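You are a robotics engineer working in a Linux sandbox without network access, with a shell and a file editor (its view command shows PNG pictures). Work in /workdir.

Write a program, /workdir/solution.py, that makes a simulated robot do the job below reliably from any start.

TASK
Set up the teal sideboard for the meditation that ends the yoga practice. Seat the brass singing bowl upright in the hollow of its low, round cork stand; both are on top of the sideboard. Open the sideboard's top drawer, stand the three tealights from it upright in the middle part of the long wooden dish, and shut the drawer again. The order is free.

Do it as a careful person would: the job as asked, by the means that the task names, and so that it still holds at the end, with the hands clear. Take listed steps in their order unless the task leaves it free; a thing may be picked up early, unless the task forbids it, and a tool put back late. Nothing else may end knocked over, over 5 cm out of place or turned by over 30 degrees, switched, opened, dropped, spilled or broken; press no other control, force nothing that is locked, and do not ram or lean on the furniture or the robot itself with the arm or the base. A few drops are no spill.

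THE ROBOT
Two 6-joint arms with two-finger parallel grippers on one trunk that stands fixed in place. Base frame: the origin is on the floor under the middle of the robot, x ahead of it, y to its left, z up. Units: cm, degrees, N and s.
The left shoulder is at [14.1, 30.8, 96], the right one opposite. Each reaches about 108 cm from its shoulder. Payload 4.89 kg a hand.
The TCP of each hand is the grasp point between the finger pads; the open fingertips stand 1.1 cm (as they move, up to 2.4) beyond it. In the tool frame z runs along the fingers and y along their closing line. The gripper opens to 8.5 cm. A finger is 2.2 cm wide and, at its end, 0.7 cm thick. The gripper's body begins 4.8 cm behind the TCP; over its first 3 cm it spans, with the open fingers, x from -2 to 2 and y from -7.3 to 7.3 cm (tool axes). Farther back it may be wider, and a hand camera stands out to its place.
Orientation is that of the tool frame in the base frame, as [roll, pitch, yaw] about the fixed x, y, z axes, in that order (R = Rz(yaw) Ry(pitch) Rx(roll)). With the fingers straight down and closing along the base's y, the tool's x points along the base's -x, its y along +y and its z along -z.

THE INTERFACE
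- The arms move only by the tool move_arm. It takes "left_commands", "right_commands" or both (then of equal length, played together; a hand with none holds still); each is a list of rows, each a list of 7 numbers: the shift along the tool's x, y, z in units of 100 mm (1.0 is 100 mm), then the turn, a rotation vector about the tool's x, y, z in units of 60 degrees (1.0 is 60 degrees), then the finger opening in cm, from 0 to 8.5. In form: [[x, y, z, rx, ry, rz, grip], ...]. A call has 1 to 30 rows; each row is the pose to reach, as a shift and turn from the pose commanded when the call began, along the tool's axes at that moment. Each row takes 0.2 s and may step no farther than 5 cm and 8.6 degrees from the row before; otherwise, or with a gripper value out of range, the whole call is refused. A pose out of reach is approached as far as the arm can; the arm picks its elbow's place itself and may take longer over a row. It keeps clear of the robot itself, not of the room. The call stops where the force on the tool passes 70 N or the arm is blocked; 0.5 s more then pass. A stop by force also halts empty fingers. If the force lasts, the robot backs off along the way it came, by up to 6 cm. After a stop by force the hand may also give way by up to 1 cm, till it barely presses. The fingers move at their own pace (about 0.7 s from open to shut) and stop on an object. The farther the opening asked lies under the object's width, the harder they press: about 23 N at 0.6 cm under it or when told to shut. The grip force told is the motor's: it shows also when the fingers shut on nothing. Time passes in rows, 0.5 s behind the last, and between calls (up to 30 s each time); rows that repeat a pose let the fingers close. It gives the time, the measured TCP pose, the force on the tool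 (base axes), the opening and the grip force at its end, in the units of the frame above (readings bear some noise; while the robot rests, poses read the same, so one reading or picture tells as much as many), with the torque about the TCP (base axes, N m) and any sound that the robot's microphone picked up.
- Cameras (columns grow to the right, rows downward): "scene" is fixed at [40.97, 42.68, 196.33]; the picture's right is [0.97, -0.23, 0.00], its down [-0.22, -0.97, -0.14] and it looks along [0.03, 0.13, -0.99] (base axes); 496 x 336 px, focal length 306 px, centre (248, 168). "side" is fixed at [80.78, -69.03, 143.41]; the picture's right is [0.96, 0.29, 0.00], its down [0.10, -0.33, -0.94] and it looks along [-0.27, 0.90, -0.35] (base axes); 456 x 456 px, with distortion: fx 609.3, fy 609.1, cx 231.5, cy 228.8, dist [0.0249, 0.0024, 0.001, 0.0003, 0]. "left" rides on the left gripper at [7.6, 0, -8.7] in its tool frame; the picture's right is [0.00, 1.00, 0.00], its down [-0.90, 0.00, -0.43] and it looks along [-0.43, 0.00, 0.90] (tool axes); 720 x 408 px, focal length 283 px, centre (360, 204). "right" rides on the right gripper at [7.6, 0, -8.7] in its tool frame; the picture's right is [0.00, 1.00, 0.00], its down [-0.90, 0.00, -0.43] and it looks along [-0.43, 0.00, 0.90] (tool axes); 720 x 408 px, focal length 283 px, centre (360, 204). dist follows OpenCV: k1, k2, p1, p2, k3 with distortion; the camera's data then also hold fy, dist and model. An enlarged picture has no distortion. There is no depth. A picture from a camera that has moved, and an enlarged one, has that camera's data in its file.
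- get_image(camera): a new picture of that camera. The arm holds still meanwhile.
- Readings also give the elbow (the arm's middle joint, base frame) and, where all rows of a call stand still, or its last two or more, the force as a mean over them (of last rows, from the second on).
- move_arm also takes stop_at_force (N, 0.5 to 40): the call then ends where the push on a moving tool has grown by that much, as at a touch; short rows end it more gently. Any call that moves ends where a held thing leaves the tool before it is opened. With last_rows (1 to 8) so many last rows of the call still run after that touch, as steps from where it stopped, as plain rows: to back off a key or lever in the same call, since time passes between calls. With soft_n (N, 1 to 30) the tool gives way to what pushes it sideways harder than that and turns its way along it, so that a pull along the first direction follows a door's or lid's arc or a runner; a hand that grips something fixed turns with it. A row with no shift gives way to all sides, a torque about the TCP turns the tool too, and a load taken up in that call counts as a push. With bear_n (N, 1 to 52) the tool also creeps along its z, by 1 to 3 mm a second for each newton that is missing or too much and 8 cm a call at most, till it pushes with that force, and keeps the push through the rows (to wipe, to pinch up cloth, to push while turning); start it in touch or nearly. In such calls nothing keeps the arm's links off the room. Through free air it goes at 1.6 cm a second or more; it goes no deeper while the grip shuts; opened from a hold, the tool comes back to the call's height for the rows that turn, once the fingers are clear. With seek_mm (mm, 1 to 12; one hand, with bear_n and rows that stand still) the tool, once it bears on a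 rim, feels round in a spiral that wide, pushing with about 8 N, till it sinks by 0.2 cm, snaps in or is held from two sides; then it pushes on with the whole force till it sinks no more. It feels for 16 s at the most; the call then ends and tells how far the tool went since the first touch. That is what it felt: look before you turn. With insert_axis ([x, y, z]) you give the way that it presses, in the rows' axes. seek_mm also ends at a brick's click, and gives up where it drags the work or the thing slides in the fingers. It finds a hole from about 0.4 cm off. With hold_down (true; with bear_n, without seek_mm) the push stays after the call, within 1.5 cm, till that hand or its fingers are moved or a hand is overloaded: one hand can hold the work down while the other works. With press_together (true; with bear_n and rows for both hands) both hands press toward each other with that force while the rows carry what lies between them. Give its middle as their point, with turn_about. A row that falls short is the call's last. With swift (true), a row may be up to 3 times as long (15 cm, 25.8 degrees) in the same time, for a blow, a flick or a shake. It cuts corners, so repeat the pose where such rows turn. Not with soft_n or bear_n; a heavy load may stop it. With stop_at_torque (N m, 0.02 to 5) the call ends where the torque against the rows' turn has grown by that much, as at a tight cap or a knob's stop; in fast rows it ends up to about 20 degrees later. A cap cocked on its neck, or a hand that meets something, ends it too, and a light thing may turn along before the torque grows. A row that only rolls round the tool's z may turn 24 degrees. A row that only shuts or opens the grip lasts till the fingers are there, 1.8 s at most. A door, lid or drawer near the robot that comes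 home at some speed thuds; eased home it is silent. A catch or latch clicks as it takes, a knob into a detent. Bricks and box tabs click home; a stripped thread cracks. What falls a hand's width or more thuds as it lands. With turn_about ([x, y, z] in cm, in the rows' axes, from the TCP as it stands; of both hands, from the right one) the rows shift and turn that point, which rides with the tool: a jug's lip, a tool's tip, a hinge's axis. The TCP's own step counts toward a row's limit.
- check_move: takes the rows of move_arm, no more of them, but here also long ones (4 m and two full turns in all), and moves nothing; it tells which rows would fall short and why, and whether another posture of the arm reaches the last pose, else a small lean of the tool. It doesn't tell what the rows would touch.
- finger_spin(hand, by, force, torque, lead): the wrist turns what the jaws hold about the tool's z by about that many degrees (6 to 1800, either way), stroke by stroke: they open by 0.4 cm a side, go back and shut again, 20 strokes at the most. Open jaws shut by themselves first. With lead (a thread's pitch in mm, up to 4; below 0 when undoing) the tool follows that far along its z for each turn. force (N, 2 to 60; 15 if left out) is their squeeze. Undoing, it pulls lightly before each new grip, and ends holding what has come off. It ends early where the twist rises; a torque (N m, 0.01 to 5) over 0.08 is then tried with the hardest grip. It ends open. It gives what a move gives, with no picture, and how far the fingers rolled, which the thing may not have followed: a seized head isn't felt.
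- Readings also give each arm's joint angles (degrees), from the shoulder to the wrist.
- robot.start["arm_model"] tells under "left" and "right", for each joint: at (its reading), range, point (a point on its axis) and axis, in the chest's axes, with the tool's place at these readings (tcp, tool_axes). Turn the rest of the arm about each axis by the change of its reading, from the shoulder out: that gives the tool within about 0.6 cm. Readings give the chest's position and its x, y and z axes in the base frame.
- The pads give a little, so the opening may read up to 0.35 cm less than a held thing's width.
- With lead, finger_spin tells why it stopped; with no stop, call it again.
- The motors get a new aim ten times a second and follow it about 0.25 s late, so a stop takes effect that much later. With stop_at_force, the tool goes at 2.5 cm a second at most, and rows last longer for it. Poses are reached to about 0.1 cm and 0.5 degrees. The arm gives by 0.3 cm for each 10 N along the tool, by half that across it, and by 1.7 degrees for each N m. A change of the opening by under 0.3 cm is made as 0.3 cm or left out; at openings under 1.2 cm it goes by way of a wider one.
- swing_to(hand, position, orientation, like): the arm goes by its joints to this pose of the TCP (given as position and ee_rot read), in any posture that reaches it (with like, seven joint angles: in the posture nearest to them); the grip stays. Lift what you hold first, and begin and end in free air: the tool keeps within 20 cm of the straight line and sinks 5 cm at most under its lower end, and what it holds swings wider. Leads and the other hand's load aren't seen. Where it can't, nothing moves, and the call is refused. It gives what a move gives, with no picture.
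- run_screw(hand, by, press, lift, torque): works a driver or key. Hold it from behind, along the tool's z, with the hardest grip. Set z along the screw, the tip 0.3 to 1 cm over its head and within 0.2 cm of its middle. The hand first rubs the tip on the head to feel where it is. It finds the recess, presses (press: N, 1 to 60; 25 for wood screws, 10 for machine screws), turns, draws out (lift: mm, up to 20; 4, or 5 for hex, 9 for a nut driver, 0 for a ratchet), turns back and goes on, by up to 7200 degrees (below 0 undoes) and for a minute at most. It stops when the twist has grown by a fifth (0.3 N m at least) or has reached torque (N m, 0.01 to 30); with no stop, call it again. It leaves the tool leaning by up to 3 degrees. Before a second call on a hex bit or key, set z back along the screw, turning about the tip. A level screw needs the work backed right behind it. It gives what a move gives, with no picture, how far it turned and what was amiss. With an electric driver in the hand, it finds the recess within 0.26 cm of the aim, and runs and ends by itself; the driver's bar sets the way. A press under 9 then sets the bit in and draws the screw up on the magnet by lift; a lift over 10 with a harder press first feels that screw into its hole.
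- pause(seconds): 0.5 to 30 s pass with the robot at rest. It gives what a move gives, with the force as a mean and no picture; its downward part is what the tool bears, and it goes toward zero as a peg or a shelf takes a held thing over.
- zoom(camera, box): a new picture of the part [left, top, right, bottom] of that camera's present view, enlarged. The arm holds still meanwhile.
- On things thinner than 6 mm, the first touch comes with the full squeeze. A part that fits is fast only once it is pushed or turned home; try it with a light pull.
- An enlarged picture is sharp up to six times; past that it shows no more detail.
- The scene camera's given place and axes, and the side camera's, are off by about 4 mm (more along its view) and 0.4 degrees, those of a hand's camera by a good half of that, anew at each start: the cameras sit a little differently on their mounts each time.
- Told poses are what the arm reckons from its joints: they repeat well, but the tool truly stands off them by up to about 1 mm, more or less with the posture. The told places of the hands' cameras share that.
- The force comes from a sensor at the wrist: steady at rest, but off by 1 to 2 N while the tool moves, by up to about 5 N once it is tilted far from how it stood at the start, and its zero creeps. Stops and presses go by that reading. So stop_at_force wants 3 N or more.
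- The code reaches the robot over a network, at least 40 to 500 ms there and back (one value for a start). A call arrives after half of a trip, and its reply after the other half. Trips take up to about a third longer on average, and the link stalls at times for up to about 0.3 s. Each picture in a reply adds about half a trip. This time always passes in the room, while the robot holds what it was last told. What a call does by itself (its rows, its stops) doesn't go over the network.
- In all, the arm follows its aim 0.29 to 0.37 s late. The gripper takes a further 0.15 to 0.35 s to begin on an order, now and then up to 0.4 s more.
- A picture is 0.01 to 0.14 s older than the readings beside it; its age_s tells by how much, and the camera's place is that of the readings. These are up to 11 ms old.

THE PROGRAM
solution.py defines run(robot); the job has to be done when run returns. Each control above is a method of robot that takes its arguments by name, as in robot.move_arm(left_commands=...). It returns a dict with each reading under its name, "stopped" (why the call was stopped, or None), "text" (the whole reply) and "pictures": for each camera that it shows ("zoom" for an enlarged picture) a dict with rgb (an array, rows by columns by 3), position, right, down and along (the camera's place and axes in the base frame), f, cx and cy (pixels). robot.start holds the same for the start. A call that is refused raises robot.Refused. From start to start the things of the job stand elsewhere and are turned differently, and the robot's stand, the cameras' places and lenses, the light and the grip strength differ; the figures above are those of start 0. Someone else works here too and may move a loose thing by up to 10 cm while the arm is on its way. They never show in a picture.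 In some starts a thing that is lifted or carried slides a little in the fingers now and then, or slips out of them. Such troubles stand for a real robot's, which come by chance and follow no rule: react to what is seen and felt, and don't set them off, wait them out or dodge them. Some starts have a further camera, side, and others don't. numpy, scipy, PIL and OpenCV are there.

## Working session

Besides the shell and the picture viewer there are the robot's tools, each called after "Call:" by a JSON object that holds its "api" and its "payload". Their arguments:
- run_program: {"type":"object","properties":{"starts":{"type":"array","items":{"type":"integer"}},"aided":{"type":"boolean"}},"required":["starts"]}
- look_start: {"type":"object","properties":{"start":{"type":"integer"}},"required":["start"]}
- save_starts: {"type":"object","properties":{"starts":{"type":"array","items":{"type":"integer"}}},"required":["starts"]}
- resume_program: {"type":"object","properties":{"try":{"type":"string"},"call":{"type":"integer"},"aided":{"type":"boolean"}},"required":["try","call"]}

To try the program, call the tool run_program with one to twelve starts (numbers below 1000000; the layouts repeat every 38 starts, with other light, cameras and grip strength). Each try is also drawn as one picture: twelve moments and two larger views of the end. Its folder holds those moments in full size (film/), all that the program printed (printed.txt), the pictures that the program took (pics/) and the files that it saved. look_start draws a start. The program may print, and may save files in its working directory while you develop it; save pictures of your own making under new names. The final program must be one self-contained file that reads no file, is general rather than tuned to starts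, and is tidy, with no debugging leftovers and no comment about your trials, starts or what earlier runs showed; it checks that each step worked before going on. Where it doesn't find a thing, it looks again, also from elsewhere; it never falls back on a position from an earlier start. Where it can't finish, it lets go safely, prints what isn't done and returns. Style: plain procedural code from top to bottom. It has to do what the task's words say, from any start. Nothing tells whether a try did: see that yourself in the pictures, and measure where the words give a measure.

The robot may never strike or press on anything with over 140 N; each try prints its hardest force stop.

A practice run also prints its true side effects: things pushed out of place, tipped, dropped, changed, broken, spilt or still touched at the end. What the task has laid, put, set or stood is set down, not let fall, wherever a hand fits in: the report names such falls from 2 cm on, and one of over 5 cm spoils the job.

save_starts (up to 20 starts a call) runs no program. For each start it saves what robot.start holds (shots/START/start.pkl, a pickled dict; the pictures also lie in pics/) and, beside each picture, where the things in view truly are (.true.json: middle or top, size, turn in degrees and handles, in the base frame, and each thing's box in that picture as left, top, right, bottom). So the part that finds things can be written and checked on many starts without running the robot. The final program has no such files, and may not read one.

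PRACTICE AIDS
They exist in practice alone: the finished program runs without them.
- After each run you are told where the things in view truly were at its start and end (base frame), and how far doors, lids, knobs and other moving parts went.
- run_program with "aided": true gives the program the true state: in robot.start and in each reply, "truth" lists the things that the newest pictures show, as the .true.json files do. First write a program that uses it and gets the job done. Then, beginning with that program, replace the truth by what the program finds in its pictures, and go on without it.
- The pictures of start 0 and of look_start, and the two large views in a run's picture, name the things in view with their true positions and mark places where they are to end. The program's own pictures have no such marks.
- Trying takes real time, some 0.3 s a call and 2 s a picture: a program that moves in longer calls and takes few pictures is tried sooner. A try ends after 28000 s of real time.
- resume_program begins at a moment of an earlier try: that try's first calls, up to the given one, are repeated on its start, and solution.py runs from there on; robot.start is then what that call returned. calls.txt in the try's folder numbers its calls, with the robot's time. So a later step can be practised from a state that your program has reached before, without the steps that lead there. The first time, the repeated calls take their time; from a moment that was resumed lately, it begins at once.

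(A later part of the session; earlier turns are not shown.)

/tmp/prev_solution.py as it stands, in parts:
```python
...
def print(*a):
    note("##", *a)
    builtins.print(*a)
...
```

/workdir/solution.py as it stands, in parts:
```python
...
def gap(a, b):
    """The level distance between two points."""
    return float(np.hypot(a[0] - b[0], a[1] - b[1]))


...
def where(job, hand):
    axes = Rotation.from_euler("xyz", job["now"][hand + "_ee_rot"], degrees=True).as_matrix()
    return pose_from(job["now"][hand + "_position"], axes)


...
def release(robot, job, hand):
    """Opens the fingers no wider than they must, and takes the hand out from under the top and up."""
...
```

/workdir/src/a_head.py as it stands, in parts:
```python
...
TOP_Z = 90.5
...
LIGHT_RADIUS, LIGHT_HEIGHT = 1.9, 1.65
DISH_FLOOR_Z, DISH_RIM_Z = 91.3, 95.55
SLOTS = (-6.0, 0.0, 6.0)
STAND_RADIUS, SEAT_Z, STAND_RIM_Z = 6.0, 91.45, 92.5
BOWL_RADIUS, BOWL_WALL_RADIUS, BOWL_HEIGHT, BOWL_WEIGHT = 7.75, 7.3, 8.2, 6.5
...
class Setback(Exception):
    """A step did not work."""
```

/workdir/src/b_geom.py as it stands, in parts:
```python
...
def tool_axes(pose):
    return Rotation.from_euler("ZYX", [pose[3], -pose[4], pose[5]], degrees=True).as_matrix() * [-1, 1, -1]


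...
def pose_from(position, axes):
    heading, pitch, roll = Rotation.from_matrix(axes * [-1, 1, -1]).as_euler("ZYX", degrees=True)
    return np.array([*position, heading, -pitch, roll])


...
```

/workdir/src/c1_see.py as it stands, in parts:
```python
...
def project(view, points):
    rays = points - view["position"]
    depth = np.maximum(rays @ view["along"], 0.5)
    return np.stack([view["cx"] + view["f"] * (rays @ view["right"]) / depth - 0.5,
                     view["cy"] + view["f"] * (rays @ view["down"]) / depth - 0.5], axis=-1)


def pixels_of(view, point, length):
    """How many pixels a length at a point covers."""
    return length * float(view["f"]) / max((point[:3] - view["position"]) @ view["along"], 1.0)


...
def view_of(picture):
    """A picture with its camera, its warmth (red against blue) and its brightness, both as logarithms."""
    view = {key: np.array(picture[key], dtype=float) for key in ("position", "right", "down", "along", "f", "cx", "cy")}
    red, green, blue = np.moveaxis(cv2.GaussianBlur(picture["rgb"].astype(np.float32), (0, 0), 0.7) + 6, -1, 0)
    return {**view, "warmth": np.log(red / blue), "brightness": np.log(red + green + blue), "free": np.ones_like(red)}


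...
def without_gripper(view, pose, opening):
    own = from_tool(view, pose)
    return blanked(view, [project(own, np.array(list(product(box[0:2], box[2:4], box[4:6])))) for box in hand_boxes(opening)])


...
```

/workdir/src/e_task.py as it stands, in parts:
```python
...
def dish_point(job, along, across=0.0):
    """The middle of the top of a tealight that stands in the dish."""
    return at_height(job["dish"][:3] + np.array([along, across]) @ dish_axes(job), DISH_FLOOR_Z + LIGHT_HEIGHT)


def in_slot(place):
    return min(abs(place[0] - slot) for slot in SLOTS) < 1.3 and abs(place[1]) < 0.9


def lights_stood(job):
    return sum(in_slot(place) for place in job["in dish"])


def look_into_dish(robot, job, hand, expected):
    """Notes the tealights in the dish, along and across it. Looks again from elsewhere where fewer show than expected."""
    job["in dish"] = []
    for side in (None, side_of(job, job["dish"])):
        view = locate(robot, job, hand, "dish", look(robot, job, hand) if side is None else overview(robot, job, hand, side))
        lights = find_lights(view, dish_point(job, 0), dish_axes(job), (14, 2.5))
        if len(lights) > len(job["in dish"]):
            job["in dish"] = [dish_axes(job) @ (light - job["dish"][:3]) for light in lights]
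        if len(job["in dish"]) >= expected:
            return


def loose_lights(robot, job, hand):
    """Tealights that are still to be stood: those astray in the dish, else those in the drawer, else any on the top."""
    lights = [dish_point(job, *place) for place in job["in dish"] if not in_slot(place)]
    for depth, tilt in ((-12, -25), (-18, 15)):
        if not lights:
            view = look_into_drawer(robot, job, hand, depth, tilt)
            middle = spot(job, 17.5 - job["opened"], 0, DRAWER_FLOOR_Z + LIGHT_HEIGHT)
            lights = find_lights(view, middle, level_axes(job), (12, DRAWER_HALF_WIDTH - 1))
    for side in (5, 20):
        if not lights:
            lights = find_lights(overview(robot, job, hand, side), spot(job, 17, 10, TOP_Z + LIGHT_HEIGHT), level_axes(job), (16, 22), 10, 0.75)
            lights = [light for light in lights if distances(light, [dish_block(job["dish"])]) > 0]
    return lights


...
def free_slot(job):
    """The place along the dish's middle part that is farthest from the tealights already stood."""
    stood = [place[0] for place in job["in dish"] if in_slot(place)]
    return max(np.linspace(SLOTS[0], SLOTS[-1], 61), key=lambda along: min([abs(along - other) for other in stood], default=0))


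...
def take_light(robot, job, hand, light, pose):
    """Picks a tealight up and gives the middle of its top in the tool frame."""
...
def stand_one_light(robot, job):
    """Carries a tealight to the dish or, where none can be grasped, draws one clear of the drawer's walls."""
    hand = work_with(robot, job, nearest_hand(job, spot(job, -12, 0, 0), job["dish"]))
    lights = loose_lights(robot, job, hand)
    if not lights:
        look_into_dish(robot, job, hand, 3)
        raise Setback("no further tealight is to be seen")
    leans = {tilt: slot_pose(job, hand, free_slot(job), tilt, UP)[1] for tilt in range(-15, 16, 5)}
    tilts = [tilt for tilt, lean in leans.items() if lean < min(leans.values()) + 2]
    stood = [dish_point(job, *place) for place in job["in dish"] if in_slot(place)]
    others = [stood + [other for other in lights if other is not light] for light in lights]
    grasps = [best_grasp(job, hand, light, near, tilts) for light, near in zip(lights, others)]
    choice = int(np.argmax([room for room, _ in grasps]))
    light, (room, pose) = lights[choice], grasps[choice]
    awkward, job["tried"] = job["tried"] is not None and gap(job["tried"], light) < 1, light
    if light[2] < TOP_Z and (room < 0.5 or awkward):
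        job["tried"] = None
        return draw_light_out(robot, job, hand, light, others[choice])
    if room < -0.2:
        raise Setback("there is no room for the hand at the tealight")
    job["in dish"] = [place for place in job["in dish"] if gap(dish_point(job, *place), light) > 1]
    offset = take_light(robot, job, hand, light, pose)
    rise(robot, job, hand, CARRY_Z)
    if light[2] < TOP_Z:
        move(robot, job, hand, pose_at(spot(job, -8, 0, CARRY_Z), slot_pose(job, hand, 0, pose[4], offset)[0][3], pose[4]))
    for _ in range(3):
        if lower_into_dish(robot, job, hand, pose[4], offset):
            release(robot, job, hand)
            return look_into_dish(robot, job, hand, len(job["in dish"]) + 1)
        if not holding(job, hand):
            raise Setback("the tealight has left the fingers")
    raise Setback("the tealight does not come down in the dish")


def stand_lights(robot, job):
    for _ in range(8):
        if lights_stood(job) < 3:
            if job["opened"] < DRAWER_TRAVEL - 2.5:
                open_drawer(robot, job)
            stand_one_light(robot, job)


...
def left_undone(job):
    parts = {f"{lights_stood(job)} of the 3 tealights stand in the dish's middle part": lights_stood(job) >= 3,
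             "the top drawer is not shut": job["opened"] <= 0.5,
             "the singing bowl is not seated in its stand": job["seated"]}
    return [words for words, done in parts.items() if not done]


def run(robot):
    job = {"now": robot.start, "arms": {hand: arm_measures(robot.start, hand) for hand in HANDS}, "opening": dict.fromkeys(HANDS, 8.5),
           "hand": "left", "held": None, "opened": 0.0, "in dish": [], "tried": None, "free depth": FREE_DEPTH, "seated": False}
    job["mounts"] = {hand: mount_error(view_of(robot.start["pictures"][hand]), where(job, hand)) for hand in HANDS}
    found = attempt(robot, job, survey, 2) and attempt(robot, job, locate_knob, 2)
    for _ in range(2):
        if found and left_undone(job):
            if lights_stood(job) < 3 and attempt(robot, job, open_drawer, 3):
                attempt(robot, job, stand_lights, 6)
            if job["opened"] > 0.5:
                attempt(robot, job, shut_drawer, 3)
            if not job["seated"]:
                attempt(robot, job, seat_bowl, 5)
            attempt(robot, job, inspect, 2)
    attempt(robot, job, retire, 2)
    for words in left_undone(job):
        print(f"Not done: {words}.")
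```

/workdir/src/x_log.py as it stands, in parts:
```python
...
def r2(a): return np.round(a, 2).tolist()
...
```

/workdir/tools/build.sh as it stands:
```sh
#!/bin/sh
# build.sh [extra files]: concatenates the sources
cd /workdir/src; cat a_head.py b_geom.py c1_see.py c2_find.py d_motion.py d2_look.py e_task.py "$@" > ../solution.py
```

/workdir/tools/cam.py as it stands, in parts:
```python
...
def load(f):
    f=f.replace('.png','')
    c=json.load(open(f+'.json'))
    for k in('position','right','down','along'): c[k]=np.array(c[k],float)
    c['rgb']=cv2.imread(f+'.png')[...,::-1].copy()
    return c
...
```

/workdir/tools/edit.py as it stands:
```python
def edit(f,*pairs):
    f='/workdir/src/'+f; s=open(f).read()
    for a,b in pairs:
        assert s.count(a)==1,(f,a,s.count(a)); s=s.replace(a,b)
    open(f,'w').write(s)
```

```bash
cd /workdir && cat > tools/t_slide2.py <<'E'
import sys,pickle,glob,numpy as np
from scipy.spatial.transform import Rotation as R
for run in sorted(sum([glob.glob(a) for a in sys.argv[1:]],[])):
    try: L=pickle.load(open(run+'/log.pkl','rb'))
    except Exception: continue
    out=[];base=None
    for e in L:
        h=e['camera']; p=np.array(e['now'][h+'_position']); A=R.from_euler('xyz',e['now'][h+'_ee_rot'],degrees=True).as_matrix()
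        ls=[t for t in e['truth'] if t['name']=='tealight']
        if not ls: continue
        t=min(ls,key=lambda t:np.linalg.norm(t['centre']-p)); o=A.T@(t['centre']-p)
        if e['tag'].startswith('light_near'): base=o; 
        if e['tag'].startswith('lower_into_dish') and base is not None and np.linalg.norm(o)<5: out.append('%.1f(%d)'%(np.linalg.norm((o-base)[[0,2]]),t['tilt']))
    print(run.split('/')[-1],' '.join(out))
E
python3 tools/t_slide2.py 'runs/029_*' 'runs/03*'
```

```text
029_start100 0.5(0) 0.5(0) 0.6(1) 0.6(1) 0.1(0) 0.2(0)
029_start101 0.1(0) 0.1(0) 0.3(0) 0.3(0) 0.1(1) 0.0(1)
029_start102 0.0(0) 0.1(0) 0.0(0) 0.1(0) 0.3(0) 0.3(0)
029_start103 0.0(1) 0.0(1) 0.0(0) 0.1(0) 0.0(0) 0.1(0)
029_start104 0.1(1) 0.1(0) 0.1(2) 0.1(0) 0.1(1) 0.1(1)
029_start105 0.0(0) 0.0(1) 0.3(0) 0.3(0) 0.3(0) 0.3(0)
029_start106 0.1(0) 0.2(0) 0.0(1) 0.1(1) 0.1(0) 0.0(0)
029_start108 0.1(1) 0.1(0) 0.1(1) 0.0(1) 0.0(0) 0.0(0)
029_start88 0.1(0) 0.0(0) 0.3(1) 0.3(1) 0.0(0) 0.1(1)
029_start89 0.1(0) 0.0(0) 0.0(1) 0.0(0) 0.0(0) 0.0(0)
029_start93 0.0(0) 0.1(0) 0.1(0) 0.1(0) 0.0(5) 0.1(1)
029_start99 0.0(0) 0.1(0) 0.1(0) 0.0(1) 0.1(0) 0.1(0)
030_start104 0.1(0) 0.1(0) 0.2(2) 0.1(0) 0.1(1) 0.1(1)
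030_start109 0.1(5) 0.1(1) 0.0(0) 0.0(0) 0.0(0) 0.1(1)
030_start110 0.1(1) 0.1(1) 0.5(1) 0.6(0) 0.5(0) 0.5(0)
030_start111 0.0(0) 0.0(0) 0.0(0) 0.1(1) 0.0(1) 0.1(0)
030_start112 0.0(0) 0.0(0) 0.2(0) 1.0(0) 0.0(0) 0.1(0)
030_start113 0.0(0) 0.0(0) 0.1(0) 0.1(0) 0.1(0) 0.0(0)
030_start76 0.1(0) 0.1(0) 0.0(1) 0.1(0) 0.1(0) 0.1(0)
030_start89 0.1(0) 0.2(0) 0.4(1) 0.4(1) 0.1(0) 0.1(0)
```

```bash
cd /workdir && python3 - <<'E'
import sys; sys.path.insert(0,'tools')
from edit import edit
edit('a_head.py',('''SLOTS = (-6.0, 0.0, 6.0)
''',''),
('''DISH_FLOOR_Z, DISH_RIM_Z = 91.3, 95.55''','''DISH_FLOOR_Z, DISH_RIM_Z, DISH_MIDDLE = 91.3, 95.55, 6.0'''))
edit('e_task.py',
('''def in_slot(place):
    return min(abs(place[0] - slot) for slot in SLOTS) < 1.3 and abs(place[1]) < 0.9


def lights_stood(job):
    return sum(in_slot(place) for place in job["in dish"])
''','''def in_slot(job, place):
    """Whether a tealight in the dish stands where one was set down."""
    return any(abs(place[0] - slot) < 1.3 for slot in job["slots"]) and abs(place[1]) < 0.9


def stood_places(job):
    return [place for place in job["in dish"] if in_slot(job, place)]
'''),
('''    job["in dish"] = []
    for side''','''    job["in dish"], job["dish seen"] = [], True
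    for side'''),
('''for place in job["in dish"] if not in_slot(place)]''','''for place in job["in dish"] if not in_slot(job, place)]'''),
('''    stood = [place[0] for place in job["in dish"] if in_slot(place)]
    return max(np.linspace(SLOTS[0], SLOTS[-1], 61), key=lambda along: min([abs(along - other) for other in stood], default=0))''',
'''    stood = [place[0] for place in stood_places(job)]
    return max(np.linspace(-DISH_MIDDLE, DISH_MIDDLE, 61), key=lambda along: min([abs(along - other) for other in stood], default=0))'''),
('''    lights = loose_lights(robot, job, hand)
''','''    if not job["dish seen"]:
        look_into_dish(robot, job, hand, len(job["in dish"]))
    lights = loose_lights(robot, job, hand)
'''),
('''    stood = [dish_point(job, *place) for place in job["in dish"] if in_slot(place)]''','''    stood = [dish_point(job, *place) for place in stood_places(job)]'''),
('''    job["in dish"] = [place for place in job["in dish"] if gap(dish_point(job, *place), light) > 1]
    offset = take_light(robot, job, hand, light, pose)
''','''    job["in dish"] = [place for place in job["in dish"] if gap(dish_point(job, *place), light) > 1]
    job["dish seen"] = light[2] < TOP_Z
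    offset = take_light(robot, job, hand, light, pose)
    job["dish seen"] = False
'''),
('''            release(robot, job, hand)
            return look_into_dish''','''            job["slots"].append(free_slot(job))
            release(robot, job, hand)
            return look_into_dish'''),
('''        if lights_stood(job) < 3:
            if job["opened"]''','''        if len(stood_places(job)) < 3:
            if job["opened"]'''),
('''    parts = {f"{lights_stood(job)} of the 3 tealights stand in the dish's middle part": lights_stood(job) >= 3,''',
'''    stood = len(stood_places(job))
    parts = {f"only {stood} of the 3 tealights stand in the dish's middle part": stood >= 3,'''),
('''"in dish": [], "tried": None,''','''"slots": [], "in dish": [], "dish seen": True, "tried": None,'''),
('''if lights_stood(job) < 3 and attempt''','''if len(stood_places(job)) < 3 and attempt'''))
E
cat > src/x_drop.py <<'E'

# ================= forced drops
_send2 = send
DROP = {"light": 0, "bowl": 0, "count": 0, "last": None, "seed": None}
PLANS = {"light": [(0, 2), (0, 8), (1, 3), (2, 3), (2, 8), (5, 2)], "bowl": [(2, 2), (3, 2), (4, 8), (4, -3)]}
def send(robot, job, hand, rows, **options):
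    if DROP["seed"] is None: DROP["seed"] = int(abs(robot.start["pictures"]["scene"]["position"][0]) * 100)
    kind = job["held"]
    if kind is None:
        DROP["count"] = 0; DROP["last"] = None
        return _send2(robot, job, hand, rows, **options)
    if DROP["last"] is None:
        DROP["last"] = kind; DROP[kind] += 1
    n = DROP["count"]; DROP["count"] += 1
    if kind == "bowl": n = 2 + len([1 for _ in range(DROP.setdefault("carry", 0))]) if options.get("stop_at_force") == 12 else -1
    if kind == "bowl" and n >= 0: DROP["carry"] += 1
    k = DROP[kind]
    at, row = PLANS[kind][(DROP["seed"] + k // 2) % len(PLANS[kind])]
    if k in ((1, 3, 5) if kind == "light" else (1,)) and n == at:
        keep = rows[0][6]; row = min(row, len(rows) - 1) % len(rows)
        rows = [r if i < row else r[:6] + [4.8 if kind == "light" else 2.5] for i, r in enumerate(rows)][:row + 4]
        rows += [rows[-1]] * 3
        options.pop("stop_at_force", None)
        _send2(robot, job, hand, rows, **options)
        _send2(robot, job, hand, [[0.0] * 6 + [keep]] * 2)
        print("FORCED DROP", kind, at, row, r2(where(job, hand)[:3]))
        raise Setback("dropped")
    return _send2(robot, job, hand, rows, **options)
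E
grep -n "SLOTS\|lights_stood" src/*.py; tools/build.sh x_log.py x_drop.py && python3 -c "import ast;ast.parse(open('solution.py').read())"
```

```text
src/x_only_bowl.py:4:           "opening": dict.fromkeys(HANDS, 8.5), "hand": "left", "held": None, "opened": 0.0, "slots": [SLOTS[0], SLOTS[2], SLOTS[1]]}
```

Call:
{"api": "run_program", "payload": {"starts": [109,110,111,102,106,108], "aided": true}}

```text
start 109: the program ran to its end; ended at 567 s after 252 calls; force stops 0; side effects: tealight tipped; picture: runs/031_start109/film.png
truly, at the start (base frame, cm): singing bowl middle [92.6, 30.2, 94.7], turned 165.0 degrees; bowl ring top [91.5, 8.0, 91.3], turned -90.0 degrees; top drawer of the sideboard middle [78.1, -10.0, 78.3], slid to 0.0 (shut 0.0, open 24.0); long dish top [75.2, 2.8, 91.4], turned 95.0 degrees; round white shell middle [77.0, -34.8, 99.9], turned -165.0 degrees; lace runner middle [69.8, -12.3, 90.5], its own corners [[65.4, 41.9, 90.6], [64.9, -66.0, 90.6], [73.4, -66.5, 90.6], [73.8, 41.5, 90.6]], 100% lying open; small wooden plinth middle [77.5, -34.2, 93.6], turned -100.0 degrees; candle glass middle [81.2, -24.2, 98.0], turned -90.0 degrees; pale blue candle middle [81.2, -24.2, 96.6], turned -90.0 degrees
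truly, at the end (base frame, cm): singing bowl middle [91.6, 7.8, 95.7], turned 176.0 degrees; bowl ring top [91.5, 7.9, 91.3], turned -90.0 degrees; top drawer of the sideboard middle [78.1, -10.0, 78.3], slid to -0.0 (shut 0.0, open 24.0); tealight middle [74.6, 8.9, 92.2], turned 63.0 degrees; long dish top [75.2, 2.8, 91.4], turned 95.0 degrees; tealight middle [75.2, 3.0, 92.2], turned 140.0 degrees; tealight middle [75.7, -3.1, 92.2], turned -60.0 degrees; white conch shell middle [77.7, -55.3, 96.8], turned -145.0 degrees; ink flower tile middle [81.6, 49.5, 98.7], turned -122.0 degrees
truly, parts that move: top drawer of the sideboard slides from 0 (shut) to 240 (open) mm: 0 at the start, 0 to 240 on the way, -0 at the end; second drawer of the sideboard slides from 0 (shut) to 240 (open) mm: 0 at the start, 0 to 0 on the way, 0 at the end; middle drawer of the sideboard slides from 0 (shut) to 240 (open) mm: 0 at the start, 0 to 0 on the way, 0 at the end; right glass door of the sideboard turns from 0 (shut) to 105 (open) degrees: 0 at the start, 0 to 0 on the way, 0 at the end; left glass door of the sideboard turns from 0 (shut) to 105 (open) degrees: 0 at the start, 0 to 0 on the way, 0 at the end
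FORCED DROP light 0 2 [52.01, -17.19, 87.36]
Setback: dropped.
FORCED DROP light 0 8 [48.85, -9.87, 99.44]
Setback: dropped.
Setback: the tealight is not where it was.
FORCED DROP light 1 3 [54.91, -8.98, 99.96]
Setback: dropped.
FORCED DROP bowl 2 2 [86.52, 24.46, 101.38]
Setback: dropped.

start 110: the program ran to its end; ended at 709 s after 280 calls; force stops 0; side effects: tealight tipped; tealight tipped; tealight was dropped, not set down; tealight was dropped, not set down; tealight was dropped, not set down; picture: runs/031_start110/film.png
truly, at the start (base frame, cm): singing bowl middle [93.2, 22.5, 94.7], turned -176.0 degrees; bowl ring top [100.5, 3.2, 91.3], turned 24.0 degrees; top drawer of the sideboard middle [83.1, -20.0, 78.3], slid to 0.0 (shut 0.0, open 24.0); long dish top [83.2, -9.5, 91.3], turned -90.0 degrees; round white shell middle [82.0, -44.8, 99.9], turned -165.0 degrees; lace runner middle [74.8, -22.3, 90.5], its own corners [[70.4, 32.0, 90.6], [69.9, -76.0, 90.6], [78.4, -76.5, 90.6], [78.8, 31.5, 90.6]], 100% lying open; small wooden plinth middle [82.5, -44.2, 93.6], turned -100.0 degrees; candle glass middle [86.2, -34.2, 98.0], turned -90.0 degrees; pale blue candle middle [86.2, -34.2, 96.6], turned -90.0 degrees; sailboat picture in the dark frame middle [98.5, -52.0, 107.8], turned -97.0 degrees
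truly, at the end (base frame, cm): singing bowl middle [96.8, 3.0, 95.6], turned -169.0 degrees; bowl ring top [96.8, 3.0, 91.3], turned 25.0 degrees; top drawer of the sideboard middle [83.1, -20.0, 78.3], slid to 0.0 (shut 0.0, open 24.0); long dish top [83.2, -9.5, 91.3], turned -90.0 degrees; tealight middle [83.2, -15.4, 92.1], turned -65.0 degrees; tealight middle [83.1, -3.4, 92.1], turned -174.0 degrees; white conch shell middle [82.7, -65.3, 96.8], turned -145.0 degrees
truly, parts that move: top drawer of the sideboard slides from 0 (shut) to 240 (open) mm: 0 at the start, 0 to 240 on the way, 0 at the end; second drawer of the sideboard slides from 0 (shut) to 240 (open) mm: 0 at the start, 0 to 0 on the way, 0 at the end; middle drawer of the sideboard slides from 0 (shut) to 240 (open) mm: 0 at the start, 0 to 0 on the way, 0 at the end; right glass door of the sideboard turns from 0 (shut) to 105 (open) degrees: 0 at the start, 0 to 0 on the way, 0 at the end; left glass door of the sideboard turns from 0 (shut) to 105 (open) degrees: 0 at the start, 0 to 0 on the way, 0 at the end
FORCED DROP light 0 8 [59.09, -26.73, 99.37]
Setback: dropped.
Setback: there is no room for the hand at the tealight.
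Setback: there is no room for the hand at the tealight.
Setback: there is no room for the hand at the tealight.
Setback: there is no room for the hand at the tealight.
Setback: there is no room for the hand at the tealight.
FORCED DROP bowl 3 2 [89.6, 13.02, 103.93]
Setback: dropped.
FORCED DROP light 1 3 [59.46, -19.92, 100.02]
Setback: dropped.
FORCED DROP light 2 3 [78.08, -11.82, 103.14]
Setback: dropped.
Setback: the tealight is not where it was.
Setback: the fingertips did not come down on the thing to be drawn.
Setback: the tealight is not where it was.
Setback: the fingertips did not come down on the thing to be drawn.
Not done: only 2 of the 3 tealights stand in the dish's middle part.

start 111: the program ran to its end; ended at 872 s after 338 calls; force stops 0; side effects: tealight tipped; tealight tipped; tealight was dropped, not set down; tealight was dropped, not set down; tealight was dropped, not set down; picture: runs/031_start111/film.png
truly, at the start (base frame, cm): singing bowl middle [84.0, 31.0, 94.7], turned -90.0 degrees; bowl ring top [91.4, 15.4, 91.3], turned 90.0 degrees; top drawer of the sideboard middle [78.1, -10.0, 78.3], slid to 0.0 (shut 0.0, open 24.0); long dish top [81.0, -1.3, 91.3], turned -11.0 degrees; lace runner middle [69.8, -12.3, 90.5], its own corners [[65.4, 42.0, 90.6], [64.9, -66.0, 90.6], [73.4, -66.5, 90.6], [73.8, 41.5, 90.6]], 100% lying open; round white shell middle [77.0, -34.8, 99.9], turned -165.0 degrees
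truly, at the end (base frame, cm): singing bowl middle [91.4, 15.4, 95.6], turned -79.0 degrees; bowl ring top [91.4, 15.4, 91.3], turned 90.0 degrees; top drawer of the sideboard middle [78.1, -10.0, 78.3], slid to -0.0 (shut 0.0, open 24.0); tealight middle [75.4, -0.2, 92.2], turned -168.0 degrees; long dish top [81.0, -1.3, 91.4], turned -11.0 degrees; tealight middle [87.0, -2.7, 92.2], turned 25.0 degrees; white conch shell middle [77.7, -55.3, 96.8], turned -145.0 degrees; ink flower tile middle [81.6, 49.5, 98.7], turned -122.0 degrees
truly, parts that move: top drawer of the sideboard slides from 0 (shut) to 240 (open) mm: 0 at the start, 0 to 240 on the way, -0 at the end; second drawer of the sideboard slides from 0 (shut) to 240 (open) mm: 0 at the start, 0 to 0 on the way, 0 at the end; middle drawer of the sideboard slides from 0 (shut) to 240 (open) mm: 0 at the start, 0 to 0 on the way, 0 at the end; left glass door of the sideboard turns from 0 (shut) to 105 (open) degrees: 0 at the start, 0 to 0 on the way, 0 at the end; right glass door of the sideboard turns from 0 (shut) to 105 (open) degrees: 0 at the start, 0 to 0 on the way, 0 at the end
FORCED DROP light 1 3 [56.21, -9.97, 100.02]
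Setback: dropped.
FORCED DROP light 2 3 [75.85, -3.44, 103.14]
Setback: dropped.
Setback: the tealight is not where it was.
Setback: the tealight is not where it was.
FORCED DROP light 2 8 [55.6, -11.2, 100.0]
Setback: dropped.
Setback: the tealight is not where it was.
FORCED DROP bowl 2 2 [79.67, 25.3, 101.25]
Setback: dropped.
Setback: the fingertips did not come down on the thing to be drawn.
Setback: the tealight is not where it was.
Setback: no further tealight is to be seen.
Setback: the fingertips did not come down on the thing to be drawn.
Setback: the tealight is not where it was.
Setback: the fingertips did not come down on the thing to be drawn.
Not done: only 2 of the 3 tealights stand in the dish's middle part.

start 102: the program ran to its end; ended at 937 s after 403 calls; force stops 0; side effects: tealight tipped; tealight tipped; bowl ring was pushed out of place; tealight was dropped, not set down; picture: runs/031_start102/film.png
truly, at the start (base frame, cm): singing bowl middle [88.0, 20.9, 94.7], turned 22.0 degrees; bowl ring top [87.9, -0.5, 91.3], turned -88.0 degrees; top drawer of the sideboard middle [73.1, -20.0, 78.3], slid to 0.0 (shut 0.0, open 24.0); long dish top [73.2, -9.5, 91.3], turned -90.0 degrees; lace runner middle [64.8, -22.3, 90.5], its own corners [[60.4, 31.9, 90.6], [59.9, -76.0, 90.6], [68.4, -76.5, 90.6], [68.8, 31.5, 90.6]], 100% lying open; round white shell middle [72.0, -44.8, 99.9], turned -165.0 degrees; candle glass middle [76.2, -34.2, 98.0], turned -90.0 degrees; pale blue candle middle [76.2, -34.2, 96.6], turned -90.0 degrees; long wooden dish middle [73.2, -9.5, 93.0], turned -90.0 degrees; small wooden plinth middle [72.5, -44.2, 93.6], turned -100.0 degrees; ink flower tile middle [76.6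, 39.5, 98.7], turned -122.0 degrees
truly, at the end (base frame, cm): singing bowl middle [87.0, -6.2, 95.7], turned 39.0 degrees; bowl ring top [87.0, -6.2, 91.3], turned -84.0 degrees; top drawer of the sideboard middle [73.1, -20.0, 78.3], slid to 0.0 (shut 0.0, open 24.0); long dish top [72.0, -9.9, 91.3], turned -82.0 degrees; tealight middle [71.1, -4.0, 92.1], turned -55.0 degrees; tealight middle [72.7, -15.8, 92.1], turned 35.0 degrees; white conch shell middle [72.7, -65.3, 96.8], turned -145.0 degrees; round white shell middle [72.0, -44.8, 99.9], turned -165.0 degrees; carved stopper middle [85.0, 70.0, 102.1], turned -90.0 degrees; sailboat picture in the dark frame middle [88.5, -52.0, 107.8], turned -97.0 degrees
truly, parts that move: top drawer of the sideboard slides from 0 (shut) to 240 (open) mm: 0 at the start, 0 to 240 on the way, 0 at the end; second drawer of the sideboard slides from 0 (shut) to 240 (open) mm: 0 at the start, 0 to 0 on the way, 0 at the end; middle drawer of the sideboard slides from 0 (shut) to 240 (open) mm: 0 at the start, 0 to 0 on the way, 0 at the end; left glass door of the sideboard turns from 0 (shut) to 105 (open) degrees: 0 at the start, 0 to 0 on the way, 0 at the end; right glass door of the sideboard turns from 0 (shut) to 105 (open) degrees: 0 at the start, 0 to 0 on the way, 0 at the end
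FORCED DROP light 1 3 [49.58, -19.97, 100.0]
Setback: dropped.
Setback: the tealight is not where it was.
Setback: the fingertips did not come down on the thing to be drawn.
Setback: the tealight is not where it was.
Setback: the tealight is not where it was.
Setback: the fingertips did not come down on the thing to be drawn.
FORCED DROP bowl 4 8 [80.19, 0.94, 104.05]
Setback: dropped.
Setback: the stand is too close to the mirror's frame.
Setback: the left arm does not reach.
FORCED DROP light 2 3 [69.21, -11.13, 103.55]
Setback: dropped.
Setback: no further tealight is to be seen.
Setback: no further tealight is to be seen.
Setback: no further tealight is to be seen.
Setback: no further tealight is to be seen.
Setback: no further tealight is to be seen.
Not done: only 2 of the 3 tealights stand in the dish's middle part.

start 106: the program ran to its end; ended at 577 s after 252 calls; force stops 0; side effects: tealight tipped; tealight tipped; tealight was dropped, not set down; picture: runs/031_start106/film.png
truly, at the start (base frame, cm): singing bowl middle [94.3, 33.1, 94.7], turned -1.0 degrees; bowl ring top [99.6, 11.6, 91.3], turned -167.0 degrees; top drawer of the sideboard middle [83.1, -10.0, 78.3], slid to 0.0 (shut 0.0, open 24.0); long dish top [83.2, 0.5, 91.3], turned -90.0 degrees
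truly, at the end (base frame, cm): singing bowl middle [97.0, 11.6, 95.6], turned 7.0 degrees; bowl ring top [97.0, 11.5, 91.3], turned -167.0 degrees; top drawer of the sideboard middle [83.1, -10.0, 78.3], slid to 0.0 (shut 0.0, open 24.0); long dish top [83.2, 0.5, 91.3], turned -90.0 degrees; tealight middle [83.1, 6.6, 92.1], turned -140.0 degrees; tealight middle [83.0, -5.3, 92.1], turned -96.0 degrees
truly, parts that move: top drawer of the sideboard slides from 0 (shut) to 240 (open) mm: 0 at the start, 0 to 240 on the way, 0 at the end; second drawer of the sideboard slides from 0 (shut) to 240 (open) mm: 0 at the start, 0 to 0 on the way, 0 at the end; middle drawer of the sideboard slides from 0 (shut) to 240 (open) mm: 0 at the start, 0 to 0 on the way, 0 at the end; left glass door of the sideboard turns from 0 (shut) to 105 (open) degrees: 0 at the start, 0 to 0 on the way, 0 at the end; right glass door of the sideboard turns from 0 (shut) to 105 (open) degrees: 0 at the start, 0 to 0 on the way, 0 at the end
FORCED DROP light 1 3 [56.58, -10.04, 99.99]
Setback: dropped.
Setback: there is no room for the hand at the tealight.
Setback: there is no room for the hand at the tealight.
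Setback: there is no room for the hand at the tealight.
Setback: there is no room for the hand at the tealight.
Setback: there is no room for the hand at the tealight.
FORCED DROP bowl 2 2 [89.91, 27.17, 101.3]
Setback: dropped.
FORCED DROP light 2 3 [78.22, -1.74, 103.14]
Setback: dropped.
Setback: there is no room for the hand at the tealight.
Setback: there is no room for the hand at the tealight.
Setback: there is no room for the hand at the tealight.
Setback: there is no room for the hand at the tealight.
Setback: there is no room for the hand at the tealight.
Not done: only 2 of the 3 tealights stand in the dish's middle part.

start 108: the program ran to its end; ended at 722 s after 291 calls; force stops 0; side effects: none; picture: runs/031_start108/film.png
truly, at the start (base frame, cm): singing bowl middle [85.3, 21.8, 94.7], turned 87.0 degrees; bowl ring top [96.3, 2.7, 91.3], turned 141.0 degrees; top drawer of the sideboard middle [78.1, -20.0, 78.3], slid to 0.0 (shut 0.0, open 24.0); long dish top [78.2, -9.5, 91.3], turned -90.0 degrees; lace runner middle [69.8, -22.3, 90.5], its own corners [[65.4, 31.9, 90.6], [64.9, -76.0, 90.6], [73.4, -76.5, 90.6], [73.8, 31.5, 90.6]], 100% lying open; ink flower tile middle [81.6, 39.5, 98.7], turned -122.0 degrees; round white shell middle [77.0, -44.8, 99.9], turned -165.0 degrees; candle glass middle [81.2, -34.2, 98.0], turned -90.0 degrees; pale blue candle middle [81.2, -34.2, 96.6], turned -90.0 degrees; long wooden dish middle [78.2, -9.5, 93.0], turned -90.0 degrees; small wooden plinth middle [77.5, -44.2, 93.6], turned -100.0 degrees
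truly, at the end (base frame, cm): singing bowl middle [92.6, -0.4, 95.8], turned 85.0 degrees; bowl ring top [92.6, -0.5, 91.3], turned 139.0 degrees; top drawer of the sideboard middle [78.1, -20.0, 78.3], slid to 0.0 (shut 0.0, open 24.0); tealight middle [78.2, -15.5, 92.1], turned -156.0 degrees; long dish top [78.2, -9.5, 91.3], turned -90.0 degrees; tealight middle [78.2, -3.5, 92.1], turned -43.0 degrees; tealight middle [78.2, -9.6, 92.1], turned -133.0 degrees; white conch shell middle [77.7, -65.3, 96.8], turned -145.0 degrees; round white shell middle [77.0, -44.8, 99.9], turned -165.0 degrees
truly, parts that move: top drawer of the sideboard slides from 0 (shut) to 240 (open) mm: 0 at the start, 0 to 240 on the way, 0 at the end; second drawer of the sideboard slides from 0 (shut) to 240 (open) mm: 0 at the start, 0 to 0 on the way, 0 at the end; middle drawer of the sideboard slides from 0 (shut) to 240 (open) mm: 0 at the start, 0 to 0 on the way, 0 at the end; left glass door of the sideboard turns from 0 (shut) to 105 (open) degrees: 0 at the start, 0 to 0 on the way, 0 at the end; right glass door of the sideboard turns from 0 (shut) to 105 (open) degrees: 0 at the start, 0 to 0 on the way, 0 at the end
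FORCED DROP light 0 2 [49.27, -19.89, 87.41]
Setback: dropped.
FORCED DROP light 0 8 [51.62, -10.96, 99.42]
Setback: dropped.
FORCED DROP light 1 3 [54.51, -21.87, 99.95]
Setback: dropped.
FORCED DROP bowl 4 8 [85.93, 3.77, 104.02]
Setback: dropped.
```

```bash
cd /workdir && cat > tools/t_drops.py <<'E'
import sys,re,glob,numpy as np,pickle
for run in sorted(sum([glob.glob(a) for a in sys.argv[1:]],[])):
    L=open(run+'/trace.txt').read().split('\n'); k=pickle.load(open(run+'/log.pkl','rb'))[-1]['job']['knob']
    print(run)
    for i,l in enumerate(L):
        if 'FORCED DROP light' in l:
            after=[x for x in L[i:] if 'F lights' in x][:2]
            S={(tuple(np.round(np.array(c)-[k[0]-24,k[1],0],0).tolist()),t) for x in after for c,t in eval(x.split('true ')[1])}
            print('  ',l[15:26],sorted(S))
        if 'FORCED DROP bowl' in l:
            print('  ',l[15:26],[x[4:].strip() for x in L[i:] if 'F bowl' in x][:1])
E
python3 tools/t_drops.py 'runs/031*'
```

```text
runs/031_start102
   light 1 3 [ [((7.0, -8.0, 75.0), 0), ((12.0, 10.0, 75.0), 0), ((14.0, 0.0, 76.0), 90)]
   bowl 4 8 [8 ['bowl [82.56, 3.37, 98.33, 0.0, 5.15, 0.52] ERR ([0.36, -0.13], 94.7, 0)']
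   light 2 3 [ [((7.0, -8.0, 75.0), 0), ((31.0, -1.0, 75.0), 180), ((36.0, 16.0, 92.0), 180)]
runs/031_start106
   light 1 3 [ [((11.0, 1.0, 75.0), 180), ((11.0, 7.0, 75.0), 0), ((13.0, -10.0, 75.0), 0), ((35.0, 1.0, 75.0), 180), ((35.0, 7.0, 75.0), 0), ((37.0, -10.0, 75.0), 0)]
   bowl 2 2 [8 ['bowl [94.75, 34.24, 97.78, 0.0, 2.49, 0.66] ERR ([1.15, 0.84], 94.7, 0)']
   light 2 3 [ [((13.0, -10.0, 75.0), 0), ((25.0, 9.0, 75.0), 180), ((38.0, 17.0, 92.0), 180)]
runs/031_start108
   light 0 2 [ [((8.0, -8.0, 75.0), 0), ((9.0, 1.0, 75.0), 0), ((11.0, 9.0, 75.0), 0)]
   light 0 8 [ [((8.0, -8.0, 75.0), 0), ((11.0, 9.0, 75.0), 0), ((38.0, 17.0, 92.0), 0)]
   light 1 3 [ [((13.0, -3.0, 75.0), 0), ((38.0, 5.0, 92.0), 0), ((38.0, 17.0, 92.0), 0)]
   bowl 4 8 [8 ['bowl [85.56, 16.65, 99.29, 0.0, -1.37, -1.67] ERR ([-0.34, -0.15], 94.7, 0)']
runs/031_start109
   light 0 2 [ [((9.0, 0.0, 75.0), 0), ((12.0, -8.0, 75.0), 0), ((13.0, 7.0, 75.0), 0)]
   light 0 8 [ [((9.0, 4.0, 75.0), 180), ((12.0, -8.0, 75.0), 0), ((35.0, 19.0, 92.0), 1)]
   light 1 3 [ [((14.0, 2.0, 75.0), 180), ((35.0, 19.0, 92.0), 1), ((36.0, 7.0, 92.0), 1)]
   bowl 2 2 [8 ['bowl [90.83, 30.73, 98.62, 0.0, -0.67, 3.43] ERR ([0.43, 0.23], 94.7, 0)']
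runs/031_start110
   light 0 8 [ [((10.0, 8.0, 75.0), 0), ((12.0, -0.0, 75.0), 0), ((17.0, -9.0, 75.0), 0)]
   bowl 3 2 [8 ['bowl [92.71, 19.48, 98.8, 0.0, 1.54, 4.12] ERR ([0.11, -0.02], 94.7, 0)']
   light 1 3 [ [((10.0, 8.0, 75.0), 0), ((13.0, -2.0, 75.0), 180), ((38.0, 17.0, 92.0), 0)]
   light 2 3 [ [((16.0, 5.0, 76.0), 90), ((38.0, 5.0, 92.0), 180), ((38.0, 17.0, 92.0), 0)]
runs/031_start111
   light 1 3 [ [((10.0, -2.0, 75.0), 0), ((11.0, -10.0, 75.0), 0), ((16.0, 1.0, 75.0), 0)]
   light 2 3 [ [((11.0, -10.0, 75.0), 0), ((18.0, 9.0, 75.0), 180), ((35.0, 10.0, 92.0), 0)]
   light 2 8 [ [((17.0, -5.0, 76.0), 90), ((35.0, 10.0, 92.0), 0), ((47.0, 7.0, 92.0), 180)]
   bowl 2 2 [7 ['bowl [83.45, 31.25, 99.08, 0.0, -2.63, -2.61] ERR ([-0.05, -0.15], 94.7, 0)']
```

```bash
cd /workdir && grep -n "FORCED DROP light 1 3" -A22 runs/031_start106/trace.txt | cut -c1-330; grep -n "FORCED DROP light 0 8" -A12 runs/031_start110/trace.txt | cut -c1-330
```

```text
45:## FORCED DROP light 1 3 [56.58, -10.04, 99.99]
46-## Setback: dropped.
47-34 t 93.6 r 2 [56.58, -10.04, 99.99, 112.7, 10.2, -0.3] uv (-12.58, -0.06) F [-1.2, -0.5, 0.1] w 4.72 {} 
48-35 t 95.3 r 5 [56.58, -10.04, 101.98, 112.7, 10.2, -0.3] uv (-12.58, -0.06) F [-0.9, 0.2, -1.1] w 4.72 {} 
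49-36 t 96.8 r 4 [56.57, -10.04, 103.99, 112.7, 10.2, -0.3] uv (-12.59, -0.06) F [-0.5, -1.0, 0.0] w 4.72 {} 
50-37 look look_into_dish/stand_one_light
51-   F dish [82.85, 8.78, 95.55, -105.57, 0.0, 0.0] ERR [-7.88, -2.56, -15.57]
52-   F lights [[85.71, 22.41, 92.95]] ERR [[29.71, 25.41]] true [([56.0, -3.0, 75.3], 0), ([56.5, -8.8, 75.3], 180), ([57.7, -20.3, 75.3], 0)]
53-## Setback: there is no room for the hand at the tealight.
54-38 t 99.8 r 5 [56.57, -10.07, 106.06, 112.7, 10.2, -0.4] uv (-12.59, -0.09) F [0.0, -0.5, -0.9] w 4.72 {} 
55-## Setback: there is no room for the hand at the tealight.
56-39 t 101.5 r 5 [56.63, -10.02, 107.99, 112.7, 10.2, -0.3] uv (-12.53, -0.04) F [-1.0, -0.3, -0.4] w 4.72 {} 
57-## Setback: there is no room for the hand at the tealight.
58-40 t 103.2 r 5 [56.64, -10.01, 110.03, 112.7, 10.2, -0.3] uv (-12.52, -0.03) F [-1.7, -0.3, -0.5] w 4.72 {} 
59-## Setback: there is no room for the hand at the tealight.
60-41 t 105.0 r 5 [56.62, -10.02, 112.01, 112.7, 10.2, -0.3] uv (-12.54, -0.04) F [-1.4, 0.5, 0.1] w 4.72 {} 
61-## Setback: there is no room for the hand at the tealight.
62-42 t 106.7 r 5 [56.61, -10.03, 114.04, 112.7, 10.2, -0.3] uv (-12.55, -0.05) F [-0.6, -0.9, -0.4] w 4.72 {} 
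63-43 t 111.4 r 20 [49.02, -67.01, 125.09, 0.1, -0.1, -0.0] uv (-20.28, -57.01) F [-0.5, -0.3, 0.5] w 4.72 {} 
64-44 t 116.8 l 24 [39.28, -10.03, 104.14, -0.2, 37.9, -0.1] uv (-29.88, -0.01) F [-0.3, -0.4, -0.3] w 6.0 {} 
65-45 t 119.7 l 11 [39.73, -10.0, 86.36, 0.3, 37.8, -0.0] uv (-29.43, 0.02) F [-0.5, 0.2, 0.3] w 6.0 {} 
66-46 look look_at_knob/slide_drawer
67-   F knob [45.14, -9.97, 80.0] ERR [-0.06, 0.03, 0.0]
43:## FORCED DROP light 0 8 [59.09, -26.73, 99.37]
44-## Setback: dropped.
45-32 t 92.3 r 2 [59.09, -26.73, 99.37, -50.0, -0.2, -0.1] uv (-9.87, -6.79) F [0.8, 0.6, -0.7] w 4.77 {} 
46-33 t 94.1 r 5 [59.08, -26.71, 101.37, -50.0, -0.2, -0.1] uv (-9.88, -6.77) F [-0.1, 0.5, -1.0] w 4.77 {} 
47-34 t 96.0 r 5 [59.11, -26.72, 104.03, -50.0, -0.2, -0.1] uv (-9.85, -6.78) F [0.1, -0.2, -0.7] w 4.77 {} 
48-35 look look_into_dish/stand_one_light
49-   F dish [72.64, -7.75, 95.55, -93.94, 0.0, 0.0] ERR [-1.02, -10.65, -3.94]
50-   F lights [[70.9, -21.01, 92.95]] ERR [[9.4, 8.09]] true [([55.2, -12.3, 75.3], 0), ([57.0, -20.0, 75.3], 0), ([61.5, -29.1, 75.3], 0)]
51-## Setback: there is no room for the hand at the tealight.
52-36 t 99.6 r 5 [59.13, -26.73, 106.07, -50.0, -0.2, -0.1] uv (-9.83, -6.79) F [-0.1, 0.3, 0.2] w 4.77 {} 
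53-## Setback: there is no room for the hand at the tealight.
54-37 t 101.8 r 5 [59.12, -26.72, 108.03, -50.0, -0.1, -0.1] uv (-9.84, -6.78) F [-0.1, 0.4, -1.2] w 4.77 {} 
55-## Setback: there is no room for the hand at the tealight.
```

```bash
cd /workdir && cat tools/runlog.py | head -30; cat > tools/t_crops.py <<'E'
"""crops of tealights by true tilt"""
import sys,pickle,glob,json,numpy as np,cv2,re
exec(''.join(open('/workdir/src/'+f).read() for f in ('a_head.py','b_geom.py','c1_see.py','c2_find.py')))
def pics(run):
    L=pickle.load(open(run+'/log.pkl','rb'))
    F=[f for f in sorted(glob.glob(run+'/pics/*.png')) if not f.split('/')[-1].startswith('000') and 'scene' not in f]
    assert len(F)==len(L),(len(F),len(L))
    for e,f in zip(L,F): yield e,f
def load(e,f):
    c=json.load(open(f[:-4]+'.json')); c['rgb']=cv2.imread(f)[...,::-1].copy(); v=view_of(c); h=e['camera']
    pose=pose_from(e['now'][h+'_position'],Rotation.from_euler('xyz',e['now'][h+'_ee_rot'],degrees=True).as_matrix())
    off,grey,share=e['job']['mounts'][h]
    if share>.5: v['position']+=tool_axes(pose)@off; v['warmth']-=grey
    v=without_gripper(v,pose,e['now'][h+'_width']); v['rgb']=c['rgb']; v['pose']=pose
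    return v
if __name__=='__main__':
    G={0:[],90:[],180:[]}
    for run in sorted(glob.glob('runs/031*')):
        for e,f in pics(run):
            if not e['tag'].startswith(('light_near','look_into')): continue
            v=None
            for t in e['truth']:
                if t['name']!='tealight': continue
                v=v or load(e,f); c=np.array(t['centre']); p=project(v,c); r=pixels_of(v,c,3.2)
                if not(r<p[0]<720-r and r<p[1]<408-r) or r<22: continue
                crop=cv2.resize(v['rgb'][int(p[1]-r):int(p[1]+r),int(p[0]-r):int(p[0]+r)],(130,130),interpolation=cv2.INTER_CUBIC)
                G[int(round(t['tilt']/90))*90].append(crop)
    rows=[]
    for k,g in G.items():
        print(k,len(g)); g=[g[i] for i in np.linspace(0,len(g)-1,20).astype(int)]; rows+=[np.hstack(g[:10]),np.hstack(g[10:])]
    cv2.imwrite('/tmp/crops.png',(255*(np.vstack(rows)/255)**0.8).astype(np.uint8)[...,::-1])
E
python3 tools/t_crops.py
```

```text
import pickle,glob,json,cv2,numpy as np
def entries(run):
    """log entries of a run, each with its picture"""
    L=pickle.load(open(run+'/log.pkl','rb'))
    files=[f for f in sorted(glob.glob(run+'/pics/*.png')) if not f.split('/')[-1].startswith('000_') and ('scene' not in f or any(e['camera']=='scene' for e in L))]
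    assert len(files)>=len(L),(len(files),len(L))
    for e,f in zip(L,files):
        assert f.endswith(e['camera']+'.png'),(f,e['camera'])
        e['file']=f
    return L
def picture(e):
    c=json.load(open(e['file'][:-4]+'.json'))
    p={k:np.array(c[k],float) for k in('position','right','down','along')}
    p.update({k:c[k] for k in('f','cx','cy')}); p['rgb']=cv2.imread(e['file'])[...,::-1].copy(); p['truth']=e['truth']
    return p
if __name__=='__main__':
    import sys
    for e in entries(sys.argv[1]):
        if len(sys.argv)==2 or e['tag'] in sys.argv[2:]: print(e['file'] if len(sys.argv)>2 else (e['tag'],e['file']))
0 200
90 30
180 58
```

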